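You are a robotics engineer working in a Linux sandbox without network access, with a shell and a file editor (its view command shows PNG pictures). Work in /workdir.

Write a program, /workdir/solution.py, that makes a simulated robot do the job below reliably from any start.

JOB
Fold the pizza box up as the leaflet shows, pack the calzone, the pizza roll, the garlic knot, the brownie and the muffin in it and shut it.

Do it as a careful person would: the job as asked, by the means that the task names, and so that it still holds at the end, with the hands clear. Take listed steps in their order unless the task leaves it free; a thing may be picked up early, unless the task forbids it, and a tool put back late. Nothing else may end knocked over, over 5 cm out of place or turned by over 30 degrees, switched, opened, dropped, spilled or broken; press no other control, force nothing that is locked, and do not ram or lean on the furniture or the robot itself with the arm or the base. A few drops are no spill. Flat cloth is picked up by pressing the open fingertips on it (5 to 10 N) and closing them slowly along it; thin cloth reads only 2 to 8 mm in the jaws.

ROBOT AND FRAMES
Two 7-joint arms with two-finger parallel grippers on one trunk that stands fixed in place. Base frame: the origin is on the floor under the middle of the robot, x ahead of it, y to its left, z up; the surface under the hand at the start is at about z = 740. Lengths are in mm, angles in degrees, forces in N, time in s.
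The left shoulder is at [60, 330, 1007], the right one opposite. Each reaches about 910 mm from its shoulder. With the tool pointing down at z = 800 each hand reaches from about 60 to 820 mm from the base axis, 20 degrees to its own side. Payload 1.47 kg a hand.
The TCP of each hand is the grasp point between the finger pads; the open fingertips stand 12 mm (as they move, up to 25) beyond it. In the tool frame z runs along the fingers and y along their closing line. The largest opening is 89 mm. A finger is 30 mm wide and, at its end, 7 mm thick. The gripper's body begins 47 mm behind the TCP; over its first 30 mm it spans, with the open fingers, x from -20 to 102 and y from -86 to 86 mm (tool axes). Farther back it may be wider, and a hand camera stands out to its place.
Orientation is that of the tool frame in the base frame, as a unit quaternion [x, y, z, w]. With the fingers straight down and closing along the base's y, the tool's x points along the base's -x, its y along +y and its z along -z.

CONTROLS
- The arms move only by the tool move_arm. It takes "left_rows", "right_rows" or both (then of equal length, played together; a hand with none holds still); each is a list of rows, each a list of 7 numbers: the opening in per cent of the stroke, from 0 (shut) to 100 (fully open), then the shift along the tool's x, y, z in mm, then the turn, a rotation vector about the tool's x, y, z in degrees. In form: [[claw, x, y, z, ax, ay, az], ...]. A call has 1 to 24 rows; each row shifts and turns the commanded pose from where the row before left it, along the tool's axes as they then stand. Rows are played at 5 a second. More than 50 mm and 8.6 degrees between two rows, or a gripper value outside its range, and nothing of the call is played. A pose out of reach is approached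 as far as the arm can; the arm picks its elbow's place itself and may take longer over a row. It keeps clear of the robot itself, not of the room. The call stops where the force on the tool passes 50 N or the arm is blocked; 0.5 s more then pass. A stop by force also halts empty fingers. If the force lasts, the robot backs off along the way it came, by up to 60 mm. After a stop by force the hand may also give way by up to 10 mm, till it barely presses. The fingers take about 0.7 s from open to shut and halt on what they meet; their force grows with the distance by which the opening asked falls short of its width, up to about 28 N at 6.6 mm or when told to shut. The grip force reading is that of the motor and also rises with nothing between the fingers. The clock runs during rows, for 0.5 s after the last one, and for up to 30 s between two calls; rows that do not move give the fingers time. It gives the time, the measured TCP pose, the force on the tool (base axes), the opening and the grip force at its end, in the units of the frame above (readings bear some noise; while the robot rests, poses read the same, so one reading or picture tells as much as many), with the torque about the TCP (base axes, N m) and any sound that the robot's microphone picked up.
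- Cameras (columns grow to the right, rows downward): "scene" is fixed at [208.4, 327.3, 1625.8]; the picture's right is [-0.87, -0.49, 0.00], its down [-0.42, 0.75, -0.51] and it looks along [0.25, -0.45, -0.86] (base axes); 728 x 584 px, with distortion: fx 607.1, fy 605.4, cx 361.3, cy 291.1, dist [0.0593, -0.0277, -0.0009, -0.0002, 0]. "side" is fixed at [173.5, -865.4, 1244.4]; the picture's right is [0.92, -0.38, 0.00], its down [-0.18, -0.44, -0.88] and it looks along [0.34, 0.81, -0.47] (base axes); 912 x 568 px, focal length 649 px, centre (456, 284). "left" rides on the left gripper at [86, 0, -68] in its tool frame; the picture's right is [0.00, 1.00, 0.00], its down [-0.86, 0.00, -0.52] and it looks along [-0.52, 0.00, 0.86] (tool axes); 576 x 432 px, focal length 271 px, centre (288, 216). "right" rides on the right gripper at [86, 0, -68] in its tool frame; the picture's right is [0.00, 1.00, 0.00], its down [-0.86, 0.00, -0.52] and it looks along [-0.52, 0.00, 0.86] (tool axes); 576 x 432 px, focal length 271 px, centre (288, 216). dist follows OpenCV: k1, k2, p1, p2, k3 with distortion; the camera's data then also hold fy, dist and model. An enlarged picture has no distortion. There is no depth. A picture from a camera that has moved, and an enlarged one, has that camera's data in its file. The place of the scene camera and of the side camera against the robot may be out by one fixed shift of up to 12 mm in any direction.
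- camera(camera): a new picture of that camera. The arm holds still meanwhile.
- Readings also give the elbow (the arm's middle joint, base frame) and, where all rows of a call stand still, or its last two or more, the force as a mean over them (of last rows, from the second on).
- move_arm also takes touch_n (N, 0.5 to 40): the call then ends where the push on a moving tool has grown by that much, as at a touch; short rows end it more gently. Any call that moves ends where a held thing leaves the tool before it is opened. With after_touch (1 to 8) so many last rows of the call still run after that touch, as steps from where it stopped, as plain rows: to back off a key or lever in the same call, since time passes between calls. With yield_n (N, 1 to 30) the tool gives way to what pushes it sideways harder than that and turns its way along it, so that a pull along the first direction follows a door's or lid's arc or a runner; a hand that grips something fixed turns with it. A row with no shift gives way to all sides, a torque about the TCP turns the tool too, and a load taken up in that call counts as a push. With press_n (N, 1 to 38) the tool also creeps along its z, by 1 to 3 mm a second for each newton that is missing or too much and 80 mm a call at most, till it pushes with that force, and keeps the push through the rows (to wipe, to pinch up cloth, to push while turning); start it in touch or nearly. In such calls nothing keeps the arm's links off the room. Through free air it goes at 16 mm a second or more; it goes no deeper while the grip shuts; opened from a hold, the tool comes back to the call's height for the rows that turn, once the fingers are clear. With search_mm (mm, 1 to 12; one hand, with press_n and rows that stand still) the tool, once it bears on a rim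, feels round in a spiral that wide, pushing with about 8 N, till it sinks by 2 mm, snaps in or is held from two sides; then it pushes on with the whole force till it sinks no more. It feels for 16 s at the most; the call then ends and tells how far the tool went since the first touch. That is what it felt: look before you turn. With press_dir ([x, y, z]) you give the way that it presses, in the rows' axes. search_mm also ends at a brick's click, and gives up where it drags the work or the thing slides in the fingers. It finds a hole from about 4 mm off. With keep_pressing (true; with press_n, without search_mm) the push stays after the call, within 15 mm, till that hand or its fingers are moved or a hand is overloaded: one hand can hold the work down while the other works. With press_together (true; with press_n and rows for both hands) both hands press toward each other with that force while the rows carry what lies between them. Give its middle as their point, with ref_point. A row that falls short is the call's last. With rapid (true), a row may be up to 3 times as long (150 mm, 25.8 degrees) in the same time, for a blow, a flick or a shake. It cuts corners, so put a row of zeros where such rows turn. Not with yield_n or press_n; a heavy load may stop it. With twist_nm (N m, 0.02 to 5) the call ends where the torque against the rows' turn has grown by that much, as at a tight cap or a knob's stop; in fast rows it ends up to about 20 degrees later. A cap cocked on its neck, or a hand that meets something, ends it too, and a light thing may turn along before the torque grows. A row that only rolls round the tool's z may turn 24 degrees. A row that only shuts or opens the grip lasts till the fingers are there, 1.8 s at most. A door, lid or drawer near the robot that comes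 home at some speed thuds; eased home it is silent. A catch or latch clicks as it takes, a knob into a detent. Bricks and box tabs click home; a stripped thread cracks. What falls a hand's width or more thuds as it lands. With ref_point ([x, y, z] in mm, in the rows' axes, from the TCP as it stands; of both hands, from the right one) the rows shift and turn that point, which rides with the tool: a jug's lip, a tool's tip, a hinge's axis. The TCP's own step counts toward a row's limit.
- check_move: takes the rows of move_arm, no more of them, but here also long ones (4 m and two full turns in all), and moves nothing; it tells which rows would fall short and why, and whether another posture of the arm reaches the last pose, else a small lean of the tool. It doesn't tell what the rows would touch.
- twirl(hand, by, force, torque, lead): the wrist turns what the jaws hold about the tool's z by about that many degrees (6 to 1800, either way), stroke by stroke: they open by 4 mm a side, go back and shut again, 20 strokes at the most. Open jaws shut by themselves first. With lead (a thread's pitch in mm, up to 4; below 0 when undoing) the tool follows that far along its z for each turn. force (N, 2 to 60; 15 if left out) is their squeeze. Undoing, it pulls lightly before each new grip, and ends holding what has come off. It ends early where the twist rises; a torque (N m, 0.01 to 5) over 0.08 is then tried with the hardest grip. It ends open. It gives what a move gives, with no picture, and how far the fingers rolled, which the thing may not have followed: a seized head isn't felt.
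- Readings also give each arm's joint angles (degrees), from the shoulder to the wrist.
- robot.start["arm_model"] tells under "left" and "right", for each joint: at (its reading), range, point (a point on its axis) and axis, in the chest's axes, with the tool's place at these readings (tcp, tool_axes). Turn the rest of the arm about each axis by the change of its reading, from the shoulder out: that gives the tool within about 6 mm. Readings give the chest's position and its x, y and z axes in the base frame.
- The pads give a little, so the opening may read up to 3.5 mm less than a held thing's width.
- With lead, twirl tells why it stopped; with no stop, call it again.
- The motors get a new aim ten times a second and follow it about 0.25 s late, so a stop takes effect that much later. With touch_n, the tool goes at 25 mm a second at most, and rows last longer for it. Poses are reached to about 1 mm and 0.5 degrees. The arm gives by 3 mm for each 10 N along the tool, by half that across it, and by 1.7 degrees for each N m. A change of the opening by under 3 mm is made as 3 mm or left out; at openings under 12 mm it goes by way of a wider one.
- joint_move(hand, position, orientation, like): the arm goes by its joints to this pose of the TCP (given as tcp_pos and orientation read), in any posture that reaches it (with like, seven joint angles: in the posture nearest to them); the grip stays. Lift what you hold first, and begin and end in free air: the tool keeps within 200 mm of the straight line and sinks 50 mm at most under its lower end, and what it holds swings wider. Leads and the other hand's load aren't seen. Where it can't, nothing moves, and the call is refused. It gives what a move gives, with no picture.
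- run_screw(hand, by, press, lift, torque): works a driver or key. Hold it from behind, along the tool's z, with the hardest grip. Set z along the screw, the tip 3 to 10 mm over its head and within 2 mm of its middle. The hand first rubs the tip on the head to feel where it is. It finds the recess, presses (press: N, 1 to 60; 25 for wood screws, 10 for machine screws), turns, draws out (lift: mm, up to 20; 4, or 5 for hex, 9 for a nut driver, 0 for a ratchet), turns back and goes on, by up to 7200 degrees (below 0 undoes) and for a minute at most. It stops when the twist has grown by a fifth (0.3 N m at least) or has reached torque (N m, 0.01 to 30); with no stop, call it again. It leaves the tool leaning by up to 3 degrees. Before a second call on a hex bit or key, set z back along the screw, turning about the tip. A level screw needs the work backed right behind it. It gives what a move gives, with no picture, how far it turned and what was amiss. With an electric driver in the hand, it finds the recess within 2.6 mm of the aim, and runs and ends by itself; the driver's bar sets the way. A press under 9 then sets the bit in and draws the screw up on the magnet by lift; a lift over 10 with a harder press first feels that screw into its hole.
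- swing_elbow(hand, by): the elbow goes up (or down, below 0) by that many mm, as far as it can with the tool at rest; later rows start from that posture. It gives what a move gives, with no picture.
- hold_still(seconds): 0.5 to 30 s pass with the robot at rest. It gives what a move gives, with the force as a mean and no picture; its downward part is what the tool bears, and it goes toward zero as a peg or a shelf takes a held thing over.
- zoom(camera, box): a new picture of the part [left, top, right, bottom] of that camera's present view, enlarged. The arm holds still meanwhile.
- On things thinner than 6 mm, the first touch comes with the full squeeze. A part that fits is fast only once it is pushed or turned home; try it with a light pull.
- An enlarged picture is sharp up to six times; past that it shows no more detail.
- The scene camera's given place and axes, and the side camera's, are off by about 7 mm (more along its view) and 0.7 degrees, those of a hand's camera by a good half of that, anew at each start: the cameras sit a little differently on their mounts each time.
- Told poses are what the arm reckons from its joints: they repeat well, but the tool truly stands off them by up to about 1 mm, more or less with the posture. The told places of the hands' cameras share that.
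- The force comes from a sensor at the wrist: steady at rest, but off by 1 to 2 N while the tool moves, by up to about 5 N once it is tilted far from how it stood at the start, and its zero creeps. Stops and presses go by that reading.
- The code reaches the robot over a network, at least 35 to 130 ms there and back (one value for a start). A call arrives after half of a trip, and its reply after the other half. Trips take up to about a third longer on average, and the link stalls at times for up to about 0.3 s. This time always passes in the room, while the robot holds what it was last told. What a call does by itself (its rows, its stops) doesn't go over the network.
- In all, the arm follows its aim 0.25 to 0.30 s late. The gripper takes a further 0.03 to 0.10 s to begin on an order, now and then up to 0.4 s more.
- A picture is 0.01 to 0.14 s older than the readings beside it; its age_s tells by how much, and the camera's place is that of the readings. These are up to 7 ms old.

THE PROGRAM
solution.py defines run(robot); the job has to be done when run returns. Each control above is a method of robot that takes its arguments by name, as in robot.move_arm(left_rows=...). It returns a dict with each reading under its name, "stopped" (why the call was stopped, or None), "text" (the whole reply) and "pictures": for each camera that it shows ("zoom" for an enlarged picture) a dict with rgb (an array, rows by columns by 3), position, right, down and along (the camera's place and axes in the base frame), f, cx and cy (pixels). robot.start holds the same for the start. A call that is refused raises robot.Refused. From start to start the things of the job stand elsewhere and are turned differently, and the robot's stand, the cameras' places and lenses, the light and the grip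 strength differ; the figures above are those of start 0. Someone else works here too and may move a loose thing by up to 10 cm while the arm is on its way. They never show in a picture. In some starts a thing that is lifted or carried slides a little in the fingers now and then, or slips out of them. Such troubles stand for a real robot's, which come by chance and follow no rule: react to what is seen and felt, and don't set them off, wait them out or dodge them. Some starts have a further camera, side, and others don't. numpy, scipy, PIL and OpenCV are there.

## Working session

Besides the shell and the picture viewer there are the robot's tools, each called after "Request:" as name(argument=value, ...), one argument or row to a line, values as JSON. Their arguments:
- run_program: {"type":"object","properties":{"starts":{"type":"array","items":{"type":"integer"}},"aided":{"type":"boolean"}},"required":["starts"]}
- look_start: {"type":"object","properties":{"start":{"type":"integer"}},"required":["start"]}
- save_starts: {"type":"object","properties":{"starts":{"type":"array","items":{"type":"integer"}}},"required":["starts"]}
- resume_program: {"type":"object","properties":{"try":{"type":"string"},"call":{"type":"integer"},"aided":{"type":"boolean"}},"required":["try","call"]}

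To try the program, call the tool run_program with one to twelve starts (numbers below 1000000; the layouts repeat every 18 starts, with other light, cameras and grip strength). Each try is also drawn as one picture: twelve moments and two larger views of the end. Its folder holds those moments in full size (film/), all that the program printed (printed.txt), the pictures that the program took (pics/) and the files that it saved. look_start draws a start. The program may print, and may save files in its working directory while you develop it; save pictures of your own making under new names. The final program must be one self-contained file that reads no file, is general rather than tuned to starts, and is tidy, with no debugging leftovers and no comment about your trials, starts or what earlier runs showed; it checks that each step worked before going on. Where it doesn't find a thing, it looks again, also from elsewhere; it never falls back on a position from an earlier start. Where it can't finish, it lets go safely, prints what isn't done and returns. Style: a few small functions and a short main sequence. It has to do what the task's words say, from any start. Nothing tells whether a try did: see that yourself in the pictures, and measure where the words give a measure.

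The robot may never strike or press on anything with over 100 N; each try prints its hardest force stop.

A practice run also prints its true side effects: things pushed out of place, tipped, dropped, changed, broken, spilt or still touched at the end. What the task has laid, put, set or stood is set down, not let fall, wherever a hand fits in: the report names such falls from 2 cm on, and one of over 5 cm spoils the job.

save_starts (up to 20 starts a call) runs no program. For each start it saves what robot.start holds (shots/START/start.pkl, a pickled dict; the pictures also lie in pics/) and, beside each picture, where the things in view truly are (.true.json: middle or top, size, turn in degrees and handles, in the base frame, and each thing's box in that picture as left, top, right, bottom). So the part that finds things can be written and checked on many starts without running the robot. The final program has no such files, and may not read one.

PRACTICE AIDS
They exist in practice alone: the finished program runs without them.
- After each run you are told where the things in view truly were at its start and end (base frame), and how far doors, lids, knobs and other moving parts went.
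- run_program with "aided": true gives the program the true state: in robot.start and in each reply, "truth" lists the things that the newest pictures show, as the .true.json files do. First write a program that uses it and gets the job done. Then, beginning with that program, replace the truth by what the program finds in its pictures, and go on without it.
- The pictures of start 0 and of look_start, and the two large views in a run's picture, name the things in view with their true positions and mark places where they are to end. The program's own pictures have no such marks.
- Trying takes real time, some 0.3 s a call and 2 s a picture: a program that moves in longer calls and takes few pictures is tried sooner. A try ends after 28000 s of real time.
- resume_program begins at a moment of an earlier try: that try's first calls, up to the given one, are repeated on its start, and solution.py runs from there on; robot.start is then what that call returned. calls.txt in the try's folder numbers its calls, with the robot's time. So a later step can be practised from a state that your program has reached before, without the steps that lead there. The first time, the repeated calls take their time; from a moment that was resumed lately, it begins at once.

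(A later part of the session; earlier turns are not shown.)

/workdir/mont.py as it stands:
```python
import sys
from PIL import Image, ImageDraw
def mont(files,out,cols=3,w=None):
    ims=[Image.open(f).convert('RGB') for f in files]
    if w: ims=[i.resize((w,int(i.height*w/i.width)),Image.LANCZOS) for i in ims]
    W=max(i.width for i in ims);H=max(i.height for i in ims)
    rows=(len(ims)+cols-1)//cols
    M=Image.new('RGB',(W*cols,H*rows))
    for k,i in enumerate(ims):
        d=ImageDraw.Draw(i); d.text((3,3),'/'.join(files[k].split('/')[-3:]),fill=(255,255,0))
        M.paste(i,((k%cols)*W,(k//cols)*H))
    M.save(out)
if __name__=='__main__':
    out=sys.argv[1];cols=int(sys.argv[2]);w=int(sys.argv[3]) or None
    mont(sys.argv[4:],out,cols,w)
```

```bash
cd /workdir && cat src/a_rig.py src/b_see.py
```

```text
"""Folds a pizza box from its flat blank, packs five pieces of food and shuts the lid."""
import re
from collections import namedtuple
from contextlib import suppress
from functools import cached_property

import cv2
import numpy as np
from scipy import ndimage, optimize
from scipy.spatial.transform import Rotation

X, Y, Z = np.eye(3)
DOWN = np.diag([-1.0, 1.0, -1.0])
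HANDS = ("left", "right")
SHOULDER = {"left": np.array([60.0, 330.0]), "right": np.array([60.0, -330.0])}
MID_YAW = {"left": 130, "right": -120}
MM_PER_CLAW = 0.887
TABLE = 740.0
OUT_OF_REACH = "out of reach"


class Failed(Exception):
    """A step could not be done."""


# ---------------------------------------------------------------- arms

def rot(axis, degrees):
    return Rotation.from_rotvec(np.asarray(axis, float) * degrees, degrees=True).as_matrix()


def cos_sin(degrees):
    return np.cos(np.radians(degrees)), np.sin(np.radians(degrees))


def join(angles):
    """Tool axes from [swing about x, swing about y, yaw], all zero when pointing down."""
    return rot([angles[0], angles[1], 0], 1) @ rot(Z, angles[2]) @ DOWN


def split(axes, near_yaw):
    """The inverse of join, with the yaw nearest to near_yaw."""
    normal = np.cross(-Z, axes[:, 2])
    size = np.linalg.norm(normal)
    swing = normal / max(size, 1e-12) * np.degrees(np.arctan2(size, -axes[2, 2]))
    flat = rot(swing, -1) @ axes @ DOWN
    yaw = np.degrees(np.arctan2(flat[1, 0], flat[0, 0]))
    return np.r_[swing[:2], (yaw - near_yaw + 180) % 360 - 180 + near_yaw]


def tip_pose(point, axes, claw, finger=0):
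    """Pose that puts the fingertips' middle (finger 0) or one pad's end (finger +-1, along tool y) at point."""
    beyond = np.interp(claw, [0, 12, 25, 50, 75, 100], [24.4, 25.1, 25.0, 23.5, 19.5, 12.2])
    return np.asarray(point) - axes @ [0, finger * claw * MM_PER_CLAW / 2, beyond], axes, claw


class Arms:
    """Moves the hands through poses (position, axes, claw) given in the base frame."""

    def __init__(self, robot):
        self.robot = robot
        self.now, self.clicks = dict(robot.start), 0
        self.aim = {h: (*self.pose(h), min(100.0, self.width(h) / MM_PER_CLAW)) for h in HANDS}

    def call(self, name, **arguments):
        reply = getattr(self.robot, name)(**arguments)
        self.now.update(reply)
        self.clicks += bool(re.search("heard:.*click", reply["text"]))
        return reply

    def pose(self, hand):
        axes = Rotation.from_quat(self.now[hand + "_orientation"]).as_matrix()
        return np.array(self.now[hand + "_tcp_pos"], float), axes

    def force(self, hand):
        return np.array(self.now[hand + "_ft_force"], float)

    def width(self, hand):
        return self.now[hand + "_gripper_width"]

    def sync(self, hand):
        self.aim[hand] = (*self.pose(hand), self.aim[hand][2])

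    def row_ends(self, ways, step, turn):
        """Cuts the ways into rows, the same number for each hand."""
        ends = {h: [self.aim[h]] for h in ways}
        for goals in zip(*ways.values()):
            legs, count = {}, 1
            for hand, (position, axes, claw) in zip(ways, goals):
                here = ends[hand][-1]
                first, last = split(here[1], MID_YAW[hand]), split(axes, MID_YAW[hand])
                if abs(last[2] - first[2]) > 335:
                    last = split(axes, first[2])
                legs[hand] = np.r_[here[0], first, here[2]], np.r_[position, last, claw]
                change = np.abs(legs[hand][1] - legs[hand][0])
                rows = max(np.linalg.norm(change[:3]) / step, (np.hypot(*change[3:5]) + change[5]) / turn)
                count = max(count, int(np.ceil(rows - 1e-6)))
            for hand, (first, last) in legs.items():
                ends[hand] += [(s[:3], join(s[3:6]), s[6]) for s in np.linspace(first, last, count + 1)[1:]]
        return ends

    def move(self, ways, step=30, turn=8, **options):
        """Plays one way (a list of poses) per hand; returns why it was stopped, or None."""
        ends = self.row_ends(ways, step, turn)
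        for begin in range(0, min(map(len, ends.values())) - 1, 24):
            parts = {h: poses[begin:begin + 25] for h, poses in ends.items()}
            rows = {h + "_rows": [row(a, b) for a, b in zip(p, p[1:])] for h, p in parts.items()}
            reply = self.call("move_arm", **rows, **options)
            self.aim.update({h: poses[-1] for h, poses in parts.items()})
            stopped = reply["stopped"] or OUT_OF_REACH * (OUT_OF_REACH in reply["text"])
            if stopped:
                at = begin + int((re.findall(r"row (\d+)", stopped) or [1])[0])
                self.aim = {h: (*self.pose(h), (ends[h][at] if h in ends else self.aim[h])[2]) for h in HANDS}
                if "left the tool" not in stopped:
                    return stopped
                return self.move({h: poses[max(1, at - 1):] for h, poses in ends.items()}, step, turn, **options)
        return None

    def work(self, hand, *poses, step=12):
        """A move in touch with the work."""
        stopped = self.move({hand: poses}, step)
        if stopped:
            raise Failed(f"the {hand} hand was stopped: {stopped}")

    def travel(self, hand, *poses, step=40):
        """A move through free air that is checked for having arrived."""
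        for way in (poses, poses[-2:], poses[-1:]):
            stopped = self.move({hand: way}, step)
            if stopped not in (None, OUT_OF_REACH):
                raise Failed(f"the {hand} hand was stopped: {stopped}")
            (position, axes), goal = self.pose(hand), poses[-1]
            turn_left = np.degrees(Rotation.from_matrix(axes.T @ goal[1]).magnitude())
            if np.linalg.norm(position - goal[0]) < 3.5 and turn_left < 1.5:
                return
            print('SHORT', hand, position - goal[0], turn_left, self.now[hand + '_joint angles'])  # DEV
            self.sync(hand)
        raise Failed(f"the {hand} hand does not reach {np.round(goal[0])}")

    def pinch(self, hand, what, *poses, step=12, within=(1.5, 7)):
        """A move with the hand shut that is checked by the opening for holding card at its end."""
        self.work(hand, *poses, step=step)
        if not within[0] < self.width(hand) < within[1]:
            raise Failed(f"the {hand} hand has no hold of {what}")

    def shifted(self, hand, by=(0, 0, 0), claw=None):
        position, axes, now = self.aim[hand]
        return position + by, axes, now if claw is None else claw

    def touch(self, hand, by, newtons=2):
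        """Moves by at most that much and tells whether something was touched."""
        return bool(self.move({hand: [self.shifted(hand, by)]}, step=4, touch_n=newtons))

    def swing_elbow(self, hand, height):
        """Lowers the elbow to that height, out of the other arm's way."""
        over = self.now[hand + "_elbow"][2] - height
        print('   elbow', self.now[hand + "_elbow"])  # DEV
        if over > 20:
            self.call("swing_elbow", hand=hand, by=-over)
            print('   elbow', self.now[hand + "_elbow"], self.now[hand + '_joint angles'])  # DEV

    def jump(self, hand, position, axes):
        """Goes there by the joints, the left elbow up and the right one out, so that the arms clear each other."""
        reach = np.asarray(position)[:2] - SHOULDER[hand]
        azimuth, yaw = np.degrees(np.arctan2(reach[1], reach[0])), split(axes, MID_YAW[hand])[2]
        if hand == "left":
            like = [-azimuth, 0, 0, 110, 0, 70, yaw - azimuth - 180]
        else:
            like = [azimuth - 66, 59, 74, 118, -67, 63, azimuth - yaw - 137]
        try:
            self.call("joint_move", hand=hand, position=[float(x) for x in position],
                      orientation=Rotation.from_matrix(axes).as_quat().tolist(),
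                      like=np.clip(like, -170, 170).tolist())
            self.sync(hand)
        except self.robot.Refused:
            print('   jump refused', hand, position)  # DEV
            self.travel(hand, (np.array(position, float), axes, self.aim[hand][2]))


def row(start, end):
    turn = Rotation.from_matrix(start[1].T @ end[1]).as_rotvec(degrees=True)
    return [float(x) for x in (end[2], *start[1].T @ (end[0] - start[0]), *turn)]


# ---------------------------------------------------------------- seeing the box

class Box:
    """The box's frame: u points away from the robot, v to the front wall, z up from the table."""

    def __init__(self, centre, yaw, tilt=0):
        """With a tilt, the box is tipped up on its front edge."""
        self.yaw, self.axes = yaw, rot(Z, yaw) @ rot(X, -tilt)
        self.centre = np.array([*centre[:2], TABLE]) + (rot(Z, yaw) - self.axes) @ (95.5 * Y)

    def at(self, u, v, z):
        return self.centre + self.axes @ [u, v, z]

    def local(self, point):
        return self.axes.T @ (np.asarray(point) - self.centre)

    def clearance(self, place):
        """How far the place (x, y) lies outside the walls."""
        return np.max(np.abs(self.local([*place, TABLE])[:2]) - [91, 96])


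def outline(z, *segments):
    """Pairs of a point (u, v, z) and its outward normal along these edges of the far half and their mirror images."""
    half = []
    for u0, v0, u1, v1 in segments:
        length = np.hypot(u1 - u0, v1 - v0)
        normal = (v0 - v1) / length, (u1 - u0) / length, 0
        half += [(point, normal) for point in np.linspace((u0, v0, z), (u1, v1, z), int(length / 7) + 1)]
    return np.r_[half, np.multiply(half, [-1, 1, 1])]


BLANK = outline(2, (4, 183, 27, 183), (36, 186, 59, 186), (68, 183, 78, 183), (81.8, 179, 84.1, 150),
                (95, 145.5, 115, 145.5), (119, 143, 126.7, 128.5), (128, 122, 128, 96), (130, 87, 130, -87),
                (128, -96, 128, -117), (126.7, -123.3, 119, -140), (117.5, -188, 117.5, -290),
                (77, -318, 67.5, -345), (62, -348, 4, -348))
NEAR_HALF = BLANK[BLANK[:, 0, 0] < 89]
RIM = outline(45, (4, 96, 82, 96), (90.5, 86, 90.5, -80))


class View:
    """A picture from a hand's camera; mount is the camera's error of place (mm) and turn (degrees)."""

    def __init__(self, picture, mount):
        told = np.column_stack([picture[name] for name in ("right", "down", "along")])
        self.position, self.axes = picture["position"] + told @ mount[:3], told @ rot(mount[3:], 1)
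        self.picture = picture

    @cached_property
    def logs(self):
        return np.log(cv2.GaussianBlur(self.picture["rgb"].astype(np.float32), (0, 0), 1.0) + 4)

    def pixels(self, points):
        seen = (points - self.position) @ self.axes
        middle = np.array([self.picture["cx"], self.picture["cy"]]) - 0.5
        return seen[..., :2] / np.maximum(seen[..., 2:], 1) * self.picture["f"] + middle

    def sample(self, field, points):
        """The values of a picture-sized field at these points in the room; NaN outside the picture."""
        columns, rows = np.moveaxis(self.pixels(points), -1, 0)
        return ndimage.map_coordinates(field, [rows, columns], order=1, cval=np.nan)

    def tints(self, points):
        """log(red / green) and log(green / blue) at these points, which do not change with the light's strength."""
        return np.stack([self.sample(self.logs[..., i] - self.logs[..., i + 1], points) for i in (0, 1)], -1)

    def light(self, points):
        """The log of the brightness at these points over their median's."""
        logs = self.sample(self.logs[..., 0], points)
        return np.nan_to_num(logs - np.nanmedian(logs))

    def brownness(self):
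        """High on card, low on the table, NaN on the black fingers."""
        red, _, blue = cv2.GaussianBlur(self.picture["rgb"].astype(np.float32), (0, 0), 0.8).transpose(2, 0, 1)
        return np.where(red > 0.3 * np.median(red), (red - blue) / (red + blue + 10), np.nan)


def placed(pose, points):
    """Points of the box's frame in the room, for the box's pose (x, y, yaw)."""
    return points @ rot(Z, pose[2]).T + [pose[0], pose[1], TABLE]


def rough_pose(view, shape, guess, span):
    """The pose within span (mm, degrees) of the guess with most brown inside the outline and least outside."""
    field, (points, normals) = view.brownness(), shape[::2].swapaxes(0, 1)
    steps = np.arange(-span[0], span[0] + 1, 7)
    shifts = np.stack(np.meshgrid(steps, steps, [0]), -1).reshape(-1, 1, 3)
    best = []
    for yaw in guess[2] + np.arange(-span[1], span[1] + 1, 3):
        inside, outside = (view.sample(field, placed((*guess[:2], yaw), points + by * normals) + shifts)
                           for by in (-8, 8))
        scores = np.nansum(np.clip(inside - outside, -0.15, 0.15), axis=1)
        best.append((scores.max(), *(guess[:2] + shifts[scores.argmax(), 0, :2]), yaw))
    return np.array(max(best)[1:])


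def edge_points(view, shape, pose, reach):
    """The outline's points with an edge of card within reach, that edge's pixels, and the normals there per mm."""
    points, normals = shape.swapaxes(0, 1)
    offsets = np.arange(-reach - 2, reach + 2.01, 0.25)
    profiles = view.sample(view.brownness(), placed(pose, points[:, None] + offsets[:, None] * normals[:, None]))
    falls = np.nan_to_num(profiles[:, :-16] - profiles[:, 16:])
    weights = np.maximum(falls - 0.6 * falls.max(axis=1, keepdims=True), 0) + 1e-9
    offset = weights @ offsets[8:-8] / weights.sum(axis=1)
    good = (falls.max(axis=1) > 0.09) & np.isfinite(profiles).all(axis=1)
    found, aside, beyond = (view.pixels(placed(pose, points + offset[:, None] * normals + by))[good]
                            for by in (0, np.cross(Z, normals), normals))
    across = (aside - found)[:, ::-1] * [1, -1]
    return points[good], found, across / np.sum(across * (beyond - found), axis=1, keepdims=True)


def fit_pose(pictures, shape, pose, mount, calibrate):
    """Fits the outline to the pictures' edges. Gives the pose, the mount and the least share of it that was seen."""
    def misses(values):
        return [np.sum((View(picture, mount + values[3:]).pixels(placed(values[:3], points)) - found) * across, axis=1)
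                for picture, (points, found, across) in zip(pictures, edges)]

    def costs(values):
        return np.r_[reach / 5 * np.arctan(np.concatenate(misses(values)) * 5 / reach), values[3:] * stiffness]

    stiffness = np.array([0.6, 0.6, 0.25, 10, 10, 20]) if calibrate else 100
    values = np.r_[pose, np.zeros(6)]
    for reach in (16, 8, 4):
        edges = [edge_points(View(picture, mount + values[3:]), shape, values[:3], reach) for picture in pictures]
        values = optimize.least_squares(costs, values).x
    share = min(np.sum(np.abs(miss) < 1.5) for miss in misses(values)) / len(shape)
    return values[:3], mount + values[3:], share
```

```bash
cd /workdir && cat src/b_spot.py src/g_main.py; cat src/z_dev.py; cat mk.py
```

```text
# ---------------------------------------------------------------- seeing the food

Food = namedtuple("Food", "name width gap waist tint shape")
SCORES = {}  # DEV
Sighting = namedtuple("Sighting", "place yaw level")
ARC = np.column_stack(cos_sin(np.arange(0, 361, 15)))
HALF_MOON, SQUARE, ROUND = ARC[:13] * [29, -29] + [0, 14.5], ARC[3::6] * 28, ARC * 22
FOODS = [Food("calzone", 28, 25.7, 7, (0.30, 0.45), HALF_MOON),
         Food("pizza roll", 44, 39.5, 11, (0.38, 0.43), ROUND),
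         Food("garlic knot", 42, 39.1, 12, (0.205, 0.425), ROUND),
         Food("brownie", 40, 35.5, 18, (0.22, 0.07), SQUARE),
         Food("muffin", 45, 40.5, 18, (0.23, 0.495), ROUND)]


def turned(shape, yaw):
    return shape @ rot(Z, yaw)[:2, :2].T


def stencil(shape, yaw):
    """A filter that takes the mean inside the turned shape less half the mean in a band round it."""
    inside = np.zeros((81 * 3, 81 * 3), np.uint8)
    cv2.fillPoly(inside, [np.round((turned(shape, yaw) + 40) * 3 + 1).astype(np.int32)], 1)
    band = (ndimage.distance_transform_edt(1 - inside) <= 15) - inside.astype(float)
    return 9 * cv2.resize(inside / inside.sum() - 0.5 * band / band.sum(), (81, 81), interpolation=cv2.INTER_AREA)


def food_scores(food, view, grey, grid):
    """How well the food's shape and colour fit at each point of the grid, and its best yaw there."""
    red, yellow = np.moveaxis(np.nan_to_num(view.tints(grid) - grey), -1, 0)
    hue, light = yellow - 1.4 * red, view.light(grid)
    if food.shape is SQUARE:
        foodness = np.min([(0.19 - np.abs(hue + 0.27)) / 0.06, (0.32 - yellow) / 0.06, -light / 0.15], axis=0)
    else:
        crust, dough, sauce = (yellow - 0.35) / 0.06, np.minimum(hue - 0.05, yellow - 0.25) / 0.05, (red - 0.27) / 0.05
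        foodness = np.minimum(np.max([crust, dough, sauce], axis=0), (light + 0.6) / 0.2)
    yaws = np.arange(0, 1 if food.shape is ROUND else 90 if food.shape is SQUARE else 360, 5)
    fits = np.array([cv2.filter2D(np.clip(foodness, 0, 1), -1, stencil(food.shape, yaw)) for yaw in yaws])
    mean = np.dstack([cv2.GaussianBlur(part, (0, 0), 6) for part in (red, yellow)])
    return fits.max(axis=0) - 2 * np.linalg.norm(mean - food.tint, axis=2), yaws[fits.argmax(axis=0)]


def spot_foods(view, grey, foods, middle, span, level, least):
    """The foods that score over least within span of the middle, by name, if they lie at that level over the table."""
    grid = np.stack(np.meshgrid(*[np.arange(m - s, m + s) for m, s in zip(middle, span)], TABLE + level), -1)[:, :, 0]
    maps = {food.name: food_scores(food, view, grey, grid + food.waist * Z) for food in foods}
    seen = {}
    while maps:
        name = max(maps, key=lambda n: maps[n][0].max())
        scores, yaws = maps.pop(name)
        at = np.unravel_index(scores.argmax(), scores.shape)
        if scores[at] > least:
            seen[name] = Sighting(grid[at][:2], yaws[at], level)
            SCORES[name] = scores[at]  # DEV
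            for others, _ in maps.values():
                others[np.linalg.norm(grid - grid[at], axis=2) < 28] = 0
    return seen


class Eye:
    """The left hand's camera and what it has found out: its own errors and where the box is."""

    def __init__(self, arms):
        self.arms, self.mount, self.grey, self.box = arms, np.zeros(6), np.zeros(2), None

    def view(self):
        return View(self.arms.call("camera", camera="left")["pictures"]["left"], self.mount)

    @staticmethod
    def stand(point, yaw, tilt=31):
        """The hand's pose with the camera at that point; at a tilt of 31 degrees it looks straight down."""
        axes = rot(Z, yaw) @ rot(Y, tilt) @ DOWN
        return point - axes @ [86, 0, -68], axes, 100

    def look_from(self, point, yaw, tilt=31):
        """Takes the camera to that point and gives its view."""
        stand = self.stand(np.array(point, float), yaw, tilt)
        hover(self.arms, "left", stand, 100)
        if abs(self.arms.now["left_joint angles"][2]) > 60:
            print('   rejump', self.arms.now["left_joint angles"])  # DEV
            self.arms.jump("left", *stand[:2])
        return self.view()

    def survey(self):
        """Finds the flat blank from three sides, which also shows how the camera sits on its mount."""
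        self.arms.jump("left", *self.stand(np.array([360, -60, 1060]), 10, 20)[:2])
        for shift in ([0, 0, 0], [0, 40, 50], [-30, -30, 20]):
            stands = ([360, -60, 1060], 10, 20), ([430, -110, 1090], 180), ([430, -120, 1060], 90)
            views = [self.look_from(np.add(point, shift), *turn) for point, *turn in stands]
            pose = rough_pose(views[1], BLANK, np.array([430, -130, 0]), (160, 45))
            pose, mount, share = fit_pose([view.picture for view in views], BLANK, pose, self.mount, True)
            note(self, 'survey', pose, share, mount)  # DEV
            if share > 0.25:
                self.mount, self.box = mount, Box(pose, pose[2])
                self.grey = np.nanmedian(views[1].tints(placed(pose, BLANK[:, 0] + 20 * BLANK[:, 1])), axis=0)
                return
        raise Failed("the blank was not found")

    def find_box(self, shape, u=0, v=0, yaw=90):
        """Finds the box anew from over its point (u, v); gives the last view."""
        guess = np.r_[self.box.centre[:2], self.box.yaw]
        for aside, height in ((0, 290), (30, 350), (-20, 400)):
            view = self.look_from(self.box.at(u, v + aside, height), yaw + self.box.yaw)
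            rough = rough_pose(view, shape, guess, (112, 15))
            pose, _, share = fit_pose([view.picture], shape, rough, self.mount, False)
            note(self, 'find', pose, share)  # DEV
            if share > 0.3:
                self.box = Box(pose, pose[2])
                return view
        raise Failed("the box was not found")

    def sees_brown(self, view, points):
        """For each of these points, whether the view shows card or wood there rather than the table."""
        return np.sum(view.tints(np.array(points)) - self.grey, axis=1) > 0.2

    def foods(self, view, foods, middle, span, level, within=np.inf, least=0.5):
        seen = spot_foods(view, self.grey, foods, middle, span, level, least)
        note_foods(self, seen, foods, view, middle, span, level)  # DEV
        return {name: s for name, s in seen.items() if np.linalg.norm(s.place - middle) < within}


# ---------------------------------------------------------------- the job

STEPS = [find_blank, raise_far_wall, draw_home, raise_near_wall, fold_ears, raise_front_wall, lock_front_wall,
         raise_back_wall, fold_far_wing, fold_near_wing, fold_flap, pack, tuck_flap, guide_wings, press_lid]


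def let_go(arms):
    """Opens the hands a little, draws them back along their fingers and takes them up."""
    for hand in HANDS:
        position, axes = arms.pose(hand)
        claw = min(100, arms.width(hand) / MM_PER_CLAW + 25)
        arms.sync(hand)
        with suppress(Failed, arms.robot.Refused):
            arms.work(hand, (position, axes, claw), (position - 60 * axes[:, 2], axes, claw))
            rise(arms, hand, 300)


def run(robot):
    arms = Arms(robot)
    eye = Eye(arms)
    for index, step in enumerate(STEPS):
        try:
            step(arms, eye)
        except (Failed, robot.Refused) as trouble:
            let_go(arms)
            print(f"Stopped: {trouble}. Not done:", ", ".join(s.__name__.replace("_", " ") for s in STEPS[index:]))
            return
    print("Done: the box is folded, packed and shut.")


# DEV harness
import json
np.set_printoptions(precision=1, suppress=True, linewidth=200)
CAMS = {}
import builtins
def print(*a):
    with open('log.txt', 'a') as f: builtins.print(*a, file=f)
    if str(a[0]).startswith(('FAILED', 'Not done', 'Done')) or str(a[1:2]) == "('end',)": builtins.print(*a)
def truth(r, name):
    for t in r.get('truth', []):
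        if t['name'] == name: return t
def snap(arms, cam, P, mm=300, tag=''):
    if cam in HANDS: r = arms.robot.zoom(camera=cam, box=[0, 0, 576, 432]); return tell(r, tag)
    if cam not in CAMS: CAMS[cam] = arms.robot.start['pictures'].get(cam) or arms.robot.camera(camera=cam)['pictures'][cam]
    p = CAMS[cam]; H, W = p['rgb'].shape[:2]; d = np.asarray(P, float) - p['position']; z = d @ np.array(p['along'])
    c = np.array([p['cx'] + p['f'] * (d @ np.array(p['right'])) / z, p['cy'] + p['f'] * (d @ np.array(p['down'])) / z])
    w = min(mm * p['f'] / np.linalg.norm(d) / 2, W / 2); h = w * H / W
    c = np.clip(c, [w, h], [W - w, H - h])
    r = arms.robot.zoom(camera=cam, box=[int(c[0] - w), int(c[1] - h), int(c[0] + w), int(c[1] + h)])
    return tell(r, tag)
def tell(r, tag):
    b = truth(r, 'pizza box')
    sh = lambda n: ''.join(x[0] for x in n[10:].split()) if ' ' in n[10:] else n[10:]
    print('   ', tag, b and (b['centre'], b['yaw'], b['tilt']), ' '.join('%s=%.0f' % (sh(t['name']), t['now']) for t in r.get('truth', []) if 'now' in t and abs(t['now']) > 1.5))
    B = Box(b['centre'], b['yaw'] % 360 - 180) if b else FOR_FAR_WING
    l = next((t for t in r.get('truth', []) if t['name'][10:] == 'lid'), None)
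    if l and b:
        c = B.local(l['centre']); a = np.radians(l['now'])
        print('        bw~%.0f lid %.0f' % (np.degrees(np.arctan2(c[2] - 1.5, -(c[1] + 94)) - np.arctan2(89 * np.sin(a), 43 + 89 * np.cos(a))), l['now']))
    LIDLOG and print('       ', ' '.join('%s%s' % (sh(t['name']), np.round(B.local(t['centre'])).astype(int)) for t in r.get('truth', []) if t['name'][10:] in ('lid', 'lid flap', 'back wall', 'left lid wing', 'right lid wing')))
    return r
LIDLOG = False
STEP = ['']
ELBOW = ()
VIEW = ['side', (0, 0, 20), 400]
def log(arms, tag, edge=None, pic=False, hand=None, box=None):
    h = hand or edge.hand; box = box or edge.box; o = OTHER[h]
    print(tag, 'p', box.local(arms.pose(h)[0]), 'e', box.axes.T @ (arms.pose(h)[0] - arms.aim[h][0]), 'F', box.axes.T @ arms.force(h), 'w', arms.width(h), 'O', box.axes.T @ arms.force(o), *(ELBOW and ('Rel', arms.now['right_elbow'])))
    if pic and (PICS is True or PICS and STEP[0] in PICS): snap(arms, VIEW[0], box.at(*VIEW[1]), VIEW[2])
def note(eye, tag, pose, share, mount=''):
    b = truth(eye.arms.now, 'pizza box')
    print('   ', tag, pose, 'share %.2f' % share, mount, b and ('err', pose - np.r_[b['centre'][:2], b['yaw'] % 360 - 180]))
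def note_foods(eye, seen, foods, view, middle, span, level):
    out = []
    for f in foods:
        t = truth(eye.arms.now, f.name); s = seen.get(f.name)
        if s: out.append('%s %.2f %s%s' % (f.name[-4:], SCORES[f.name], np.round(s.place - t['centre'][:2]) if t else ('at', s.place), ' %d' % ((s.yaw - t['yaw'] + 45) % 90 - 45) if t and f.shape is not ROUND else ''))
        elif t: out.append(f.name[-4:] + ' --')
    print('    foods', eye.arms.robot.n, ' | '.join(out))
    keep('foods', eye, view, foods=[f.name for f in foods], middle=middle, span=span, level=level)
def keep(tag, eye, view, **more):
    import pickle
    pickle.dump(dict(picture=view.picture, mount=eye.mount, grey=eye.grey, box=np.r_[eye.box.centre[:2], eye.box.yaw], truth=eye.arms.now.get('truth', []), **more), open('%s_%03d.pkl' % (tag, eye.arms.robot.n), 'wb'))
class Count:
    def __init__(s, robot, n): s.r = robot; s.n = n; s.start = robot.start; s.Refused = robot.Refused
    def __getattr__(s, k):
        f = getattr(s.r, k)
        def g(**kw):
            s.n += 1; r = f(**kw)
            if r.get('stopped') and 'touch_n' not in kw: print('STOPPED', r['stopped'])
            t = r.get('text', '')
            for l in t.split('\n'):
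                if 'out of reach' in l: print('REACH', l[:11], l[l.find('can:') + 4:][:130])
            for w in ('click', 'thud', 'crack', 'tear'):
                if w in t: print('SOUND', [l for l in t.split('\n') if w in l]); break
            return r
        return g
def mark(arms, eye, name):
    st = {'n': arms.robot.n, 't': arms.now['clock'], 'aim': {h: [np.round(a[0], 3).tolist(), np.round(a[1], 6).tolist(), a[2]] for h, a in arms.aim.items()},
          'mount': list(map(float, eye.mount)), 'grey': list(map(float, eye.grey)), 'box': eye.box and [*map(float, eye.box.centre[:2]), float(eye.box.yaw)]}
    open('state_%s.json' % name, 'w').write(json.dumps(st))
    print('==', name, 'call', arms.robot.n, 't', arms.now['clock'])
def run(robot):
    STATE = STATES and min(STATES, key=lambda s: abs(s.get('t', 0) - robot.start['clock']) * ('t' in s) + sum(np.linalg.norm(np.subtract(s['aim'][h][0], robot.start[h + '_tcp_pos'])) for h in HANDS))
    if STATE: print('state', STATE['n'], STATE['box'])
    arms = Arms(Count(robot, STATE['n'] if STATE else 0)); eye = Eye(arms)
    if STATE:
        arms.aim = {h: (np.array(a[0]), Rotation.from_matrix(a[1]).as_matrix(), a[2]) for h, a in STATE['aim'].items()}
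        eye.mount, eye.grey, eye.box = np.array(STATE['mount']), np.array(STATE['grey']), STATE['box'] and Box(STATE['box'], STATE['box'][2])
    for name in STEPS:
        mark(arms, eye, name); STEP[0] = name
        try: globals()[name](arms, eye)
        except Failed as e: print('FAILED', name, e); return
        except Exception:
            import traceback; print('FAILED', name, traceback.format_exc()[-700:]); return
        finally: tell(arms.robot.camera(camera='side' if 'side' in robot.start['pictures'] else 'scene'), 'after')
    mark(arms, eye, 'end')
def tuck2(arms, eye):
    global take_front_wall
    take_front_wall = lambda *a: None
    arms.aim['left'] = on_front(FOR_SHUTTING)
    tuck_flap(arms, eye)
def probe(arms, eye):
    print({h: (FOR_SHUTTING.local(arms.pose(h)[0]), arms.force(h), arms.width(h)) for h in HANDS})
    snap(arms, 'side', FOR_SHUTTING.at(0, -40, 80), 450); snap(arms, 'scene', FOR_SHUTTING.at(0, -40, 80), 450)
    print(open('log.txt').read(), 'end')
def raise2(arms, eye):
    global take_front_wall
    take_front_wall = lambda *a: None
    arms.aim['left'] = (*arms.aim['left'][:2], 0)
    raise_back_wall(arms, eye); fold_far_wing(arms, eye)
    print(open('log.txt').read(), 'end')
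def show(arms, eye): print(open('log.txt').read(), 'end')
def lidlog(arms, eye):
    global log
    def log(arms, tag, edge=None, pic=False, hand=None, box=None):
        if not box or STEP[0] in ('fold_ears', 'lock_front_wall'): return
        out = 'unseen'
        for cam in ('right', 'scene', 'left', 'side'):
            try: r = arms.robot.camera(camera=cam)
            except arms.robot.Refused: continue
            l, b = truth(r, 'pizza box lid'), truth(r, 'pizza box')
            if l:
                B = Box(b['centre'], b['yaw'] % 360 - 180) if b else box
                c = B.local(l['centre']); a = np.radians(l['now'])
                out = 'bw~%.0f lid %.1f' % (np.degrees(np.arctan2(c[2] - 1.5, -(c[1] + 94)) - np.arctan2(89 * np.sin(a), 43 + 89 * np.cos(a))), l['now'])
                break
        print(tag, out, 'F', box.axes.T @ arms.force('right'), 'w', arms.width('right'), 'T %.2f' % (np.array(arms.now['right_ft_torque']) @ box.axes[:, 0]), [round(t['now']) for t in r.get('truth', []) if 'back ear' in t['name']])
    globals()['log'] = log
def brief(arms, eye): print(''.join(l for l in open('log.txt') if ' F ' in l or 'be=' in l or 'FAIL' in l or 'STOP' in l), 'end')
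#!/usr/bin/env python3
"""mk.py step1,step2 [run-number state-name] [--nopics]: builds a dev solution.py"""
import sys,glob,json
a=[x for x in sys.argv[1:] if not x.startswith('--')]
ALL='find_blank raise_far_wall draw_home raise_near_wall fold_ears raise_front_wall lock_front_wall raise_back_wall fold_far_wing fold_near_wing fold_flap pack tuck_flap guide_wings press_lid'.split()
steps=a[0].split(','); st=None
if '..' in a[0]:
    p,q=a[0].split('..'); steps=ALL[ALL.index(p) if p else 0:ALL.index(q)+1 if q else None]
if len(a)>1:
    st=[]; name=a[2] if len(a)>2 else steps[0]
    for one in a[1].split(','):
        for d in sorted(glob.glob('runs/%03d_*%s'%(int(one.split(':')[0]),'start'+one.split(':')[1] if ':' in one else ''))):
            f=glob.glob(d+'/**/state_%s.json'%name,recursive=True)
            if f: st.append(json.load(open(f[0]))); print('resume',d[5:],st[-1]['n'])
s=''.join(open(f).read() for f in sorted(glob.glob('src/[a-z]_*.py')) if 'main' not in f)
open('solution.py','w').write(s+'STEPS=%r\nSTATES=%r\nPICS=%r\n'%(steps,st,next((x[7:].split(',') for x in sys.argv if x.startswith('--pics=')),'--nopics' not in sys.argv)))
```

```bash
cd /workdir && ls runs/107_start220 runs/107_start220/pics runs/107_start220/film; cat runs/107_start220/calls.txt | cut -c1-260; cat runs/107_start220/printed.txt
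```

```text
runs/107_start220:
calls.txt
film
film.png
pics
printed.txt
solution.py

runs/107_start220/film:
00_0s.png
01_7s.png
02_14s.png
03_20s.png
04_27s.png
05_34s.png
06_34s.png
07_40s.png
08_46s.png
09_53s.png
10_59s.png
11_63s.png

runs/107_start220/pics:
000_left.json
000_left.png
000_right.json
000_right.png
000_scene.json
000_scene.png
000_side.json
000_side.png
005_left.json
005_left.png
009_left.json
009_left.png
012_left.json
012_left.png
019_left.json
019_left.png
038_left.json
038_left.png
040_left.json
040_left.png
042_left.json
042_left.png
1 3.9 s joint_move
2 6.5 s joint_move
3 8.6 s move_arm
4 8.7 s camera
5 14.2 s move_arm
6 16.0 s move_arm
7 16.0 s camera
8 20.5 s move_arm
9 20.6 s camera
10 23.4 s move_arm
11 25.4 s joint_move
12 27.2 s move_arm
13 28.6 s move_arm
14 29.8 s move_arm
15 29.9 s camera
16 32.1 s move_arm
17 33.6 s move_arm
18 34.4 s move_arm
19 35.5 s move_arm
20 36.3 s move_arm
21 37.9 s move_arm
22 39.9 s move_arm
23 41.3 s move_arm
24 42.8 s move_arm
25 44.2 s move_arm
26 45.6 s move_arm
27 49.3 s move_arm
28 50.5 s move_arm
29 53.2 s move_arm
30 53.2 s camera
31 54.8 s move_arm
32 54.9 s camera
33 56.7 s move_arm
34 56.8 s camera
35 58.8 s move_arm
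36 59.6 s move_arm
37 61.9 s move_arm
38 63.3 s move_arm
Stopped: the box was not found. Not done: raise far wall, draw home, raise near wall, fold ears, raise front wall, lock front wall, raise back wall, fold far wing, fold near wing, fold flap, pack, tuck flap, guide wings, press lid
```

```bash
cd /workdir && python3 mont.py v/a.png 3 576 runs/107_start220/pics/{005,009,012,019,038,040}_left.png; ls runs/107_start221/pics runs/107_start221/film; cat runs/107_start221/calls.txt | tail -50; cat runs/107_start221/printed.txt
```

```text
runs/107_start221/film:
00_0s.png
01_21s.png
02_38s.png
03_51s.png
04_70s.png
05_86s.png
06_105s.png
07_124s.png
08_153s.png
09_171s.png
10_203s.png
11_233s.png

runs/107_start221/pics:
000_left.json
000_left.png
000_right.json
000_right.png
000_scene.json
000_scene.png
000_side.json
000_side.png
005_left.json
005_left.png
009_left.json
009_left.png
012_left.json
012_left.png
019_left.json
019_left.png
045_left.json
045_left.png
098_left.json
098_left.png
117_left.json
117_left.png
71 139.4 s move_arm
72 140.5 s move_arm
73 141.4 s move_arm
74 142.7 s move_arm
75 145.1 s move_arm
76 145.2 s camera
77 146.1 s move_arm
78 147.3 s move_arm
79 152.8 s move_arm
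80 154.2 s move_arm
81 155.6 s move_arm
82 156.7 s move_arm
83 158.9 s move_arm
84 162.3 s move_arm
85 164.3 s move_arm
86 165.4 s move_arm
87 167.9 s move_arm
88 171.3 s move_arm
89 173.2 s move_arm
90 174.2 s move_arm
91 176.5 s move_arm
92 176.6 s camera
93 180.9 s move_arm
94 182.3 s move_arm
95 183.6 s move_arm
96 184.4 s move_arm
97 186.2 s move_arm
98 189.4 s move_arm
99 191.5 s move_arm
100 193.5 s move_arm
101 195.6 s move_arm
102 197.0 s move_arm
103 199.1 s move_arm
104 202.5 s move_arm
105 203.9 s move_arm
106 205.4 s move_arm
107 206.8 s move_arm
108 207.9 s move_arm
109 209.0 s move_arm
110 210.2 s move_arm
111 211.5 s move_arm
112 212.8 s move_arm
113 218.3 s hold_still
114 220.9 s move_arm
115 223.8 s move_arm
116 225.4 s move_arm
117 227.7 s move_arm
118 229.3 s move_arm
119 231.2 s move_arm
120 233.2 s move_arm
Stopped: the left hand was stopped: stopped in row 4 (left hand): the force on the tool passed its limit at 50 N (the readings are from after the stop); the commanded pose is now the measured one. Not done: lock front wall, raise back wall, fold far wing, fold near wing, fold flap, pack, tuck flap, guide wings, press lid
```

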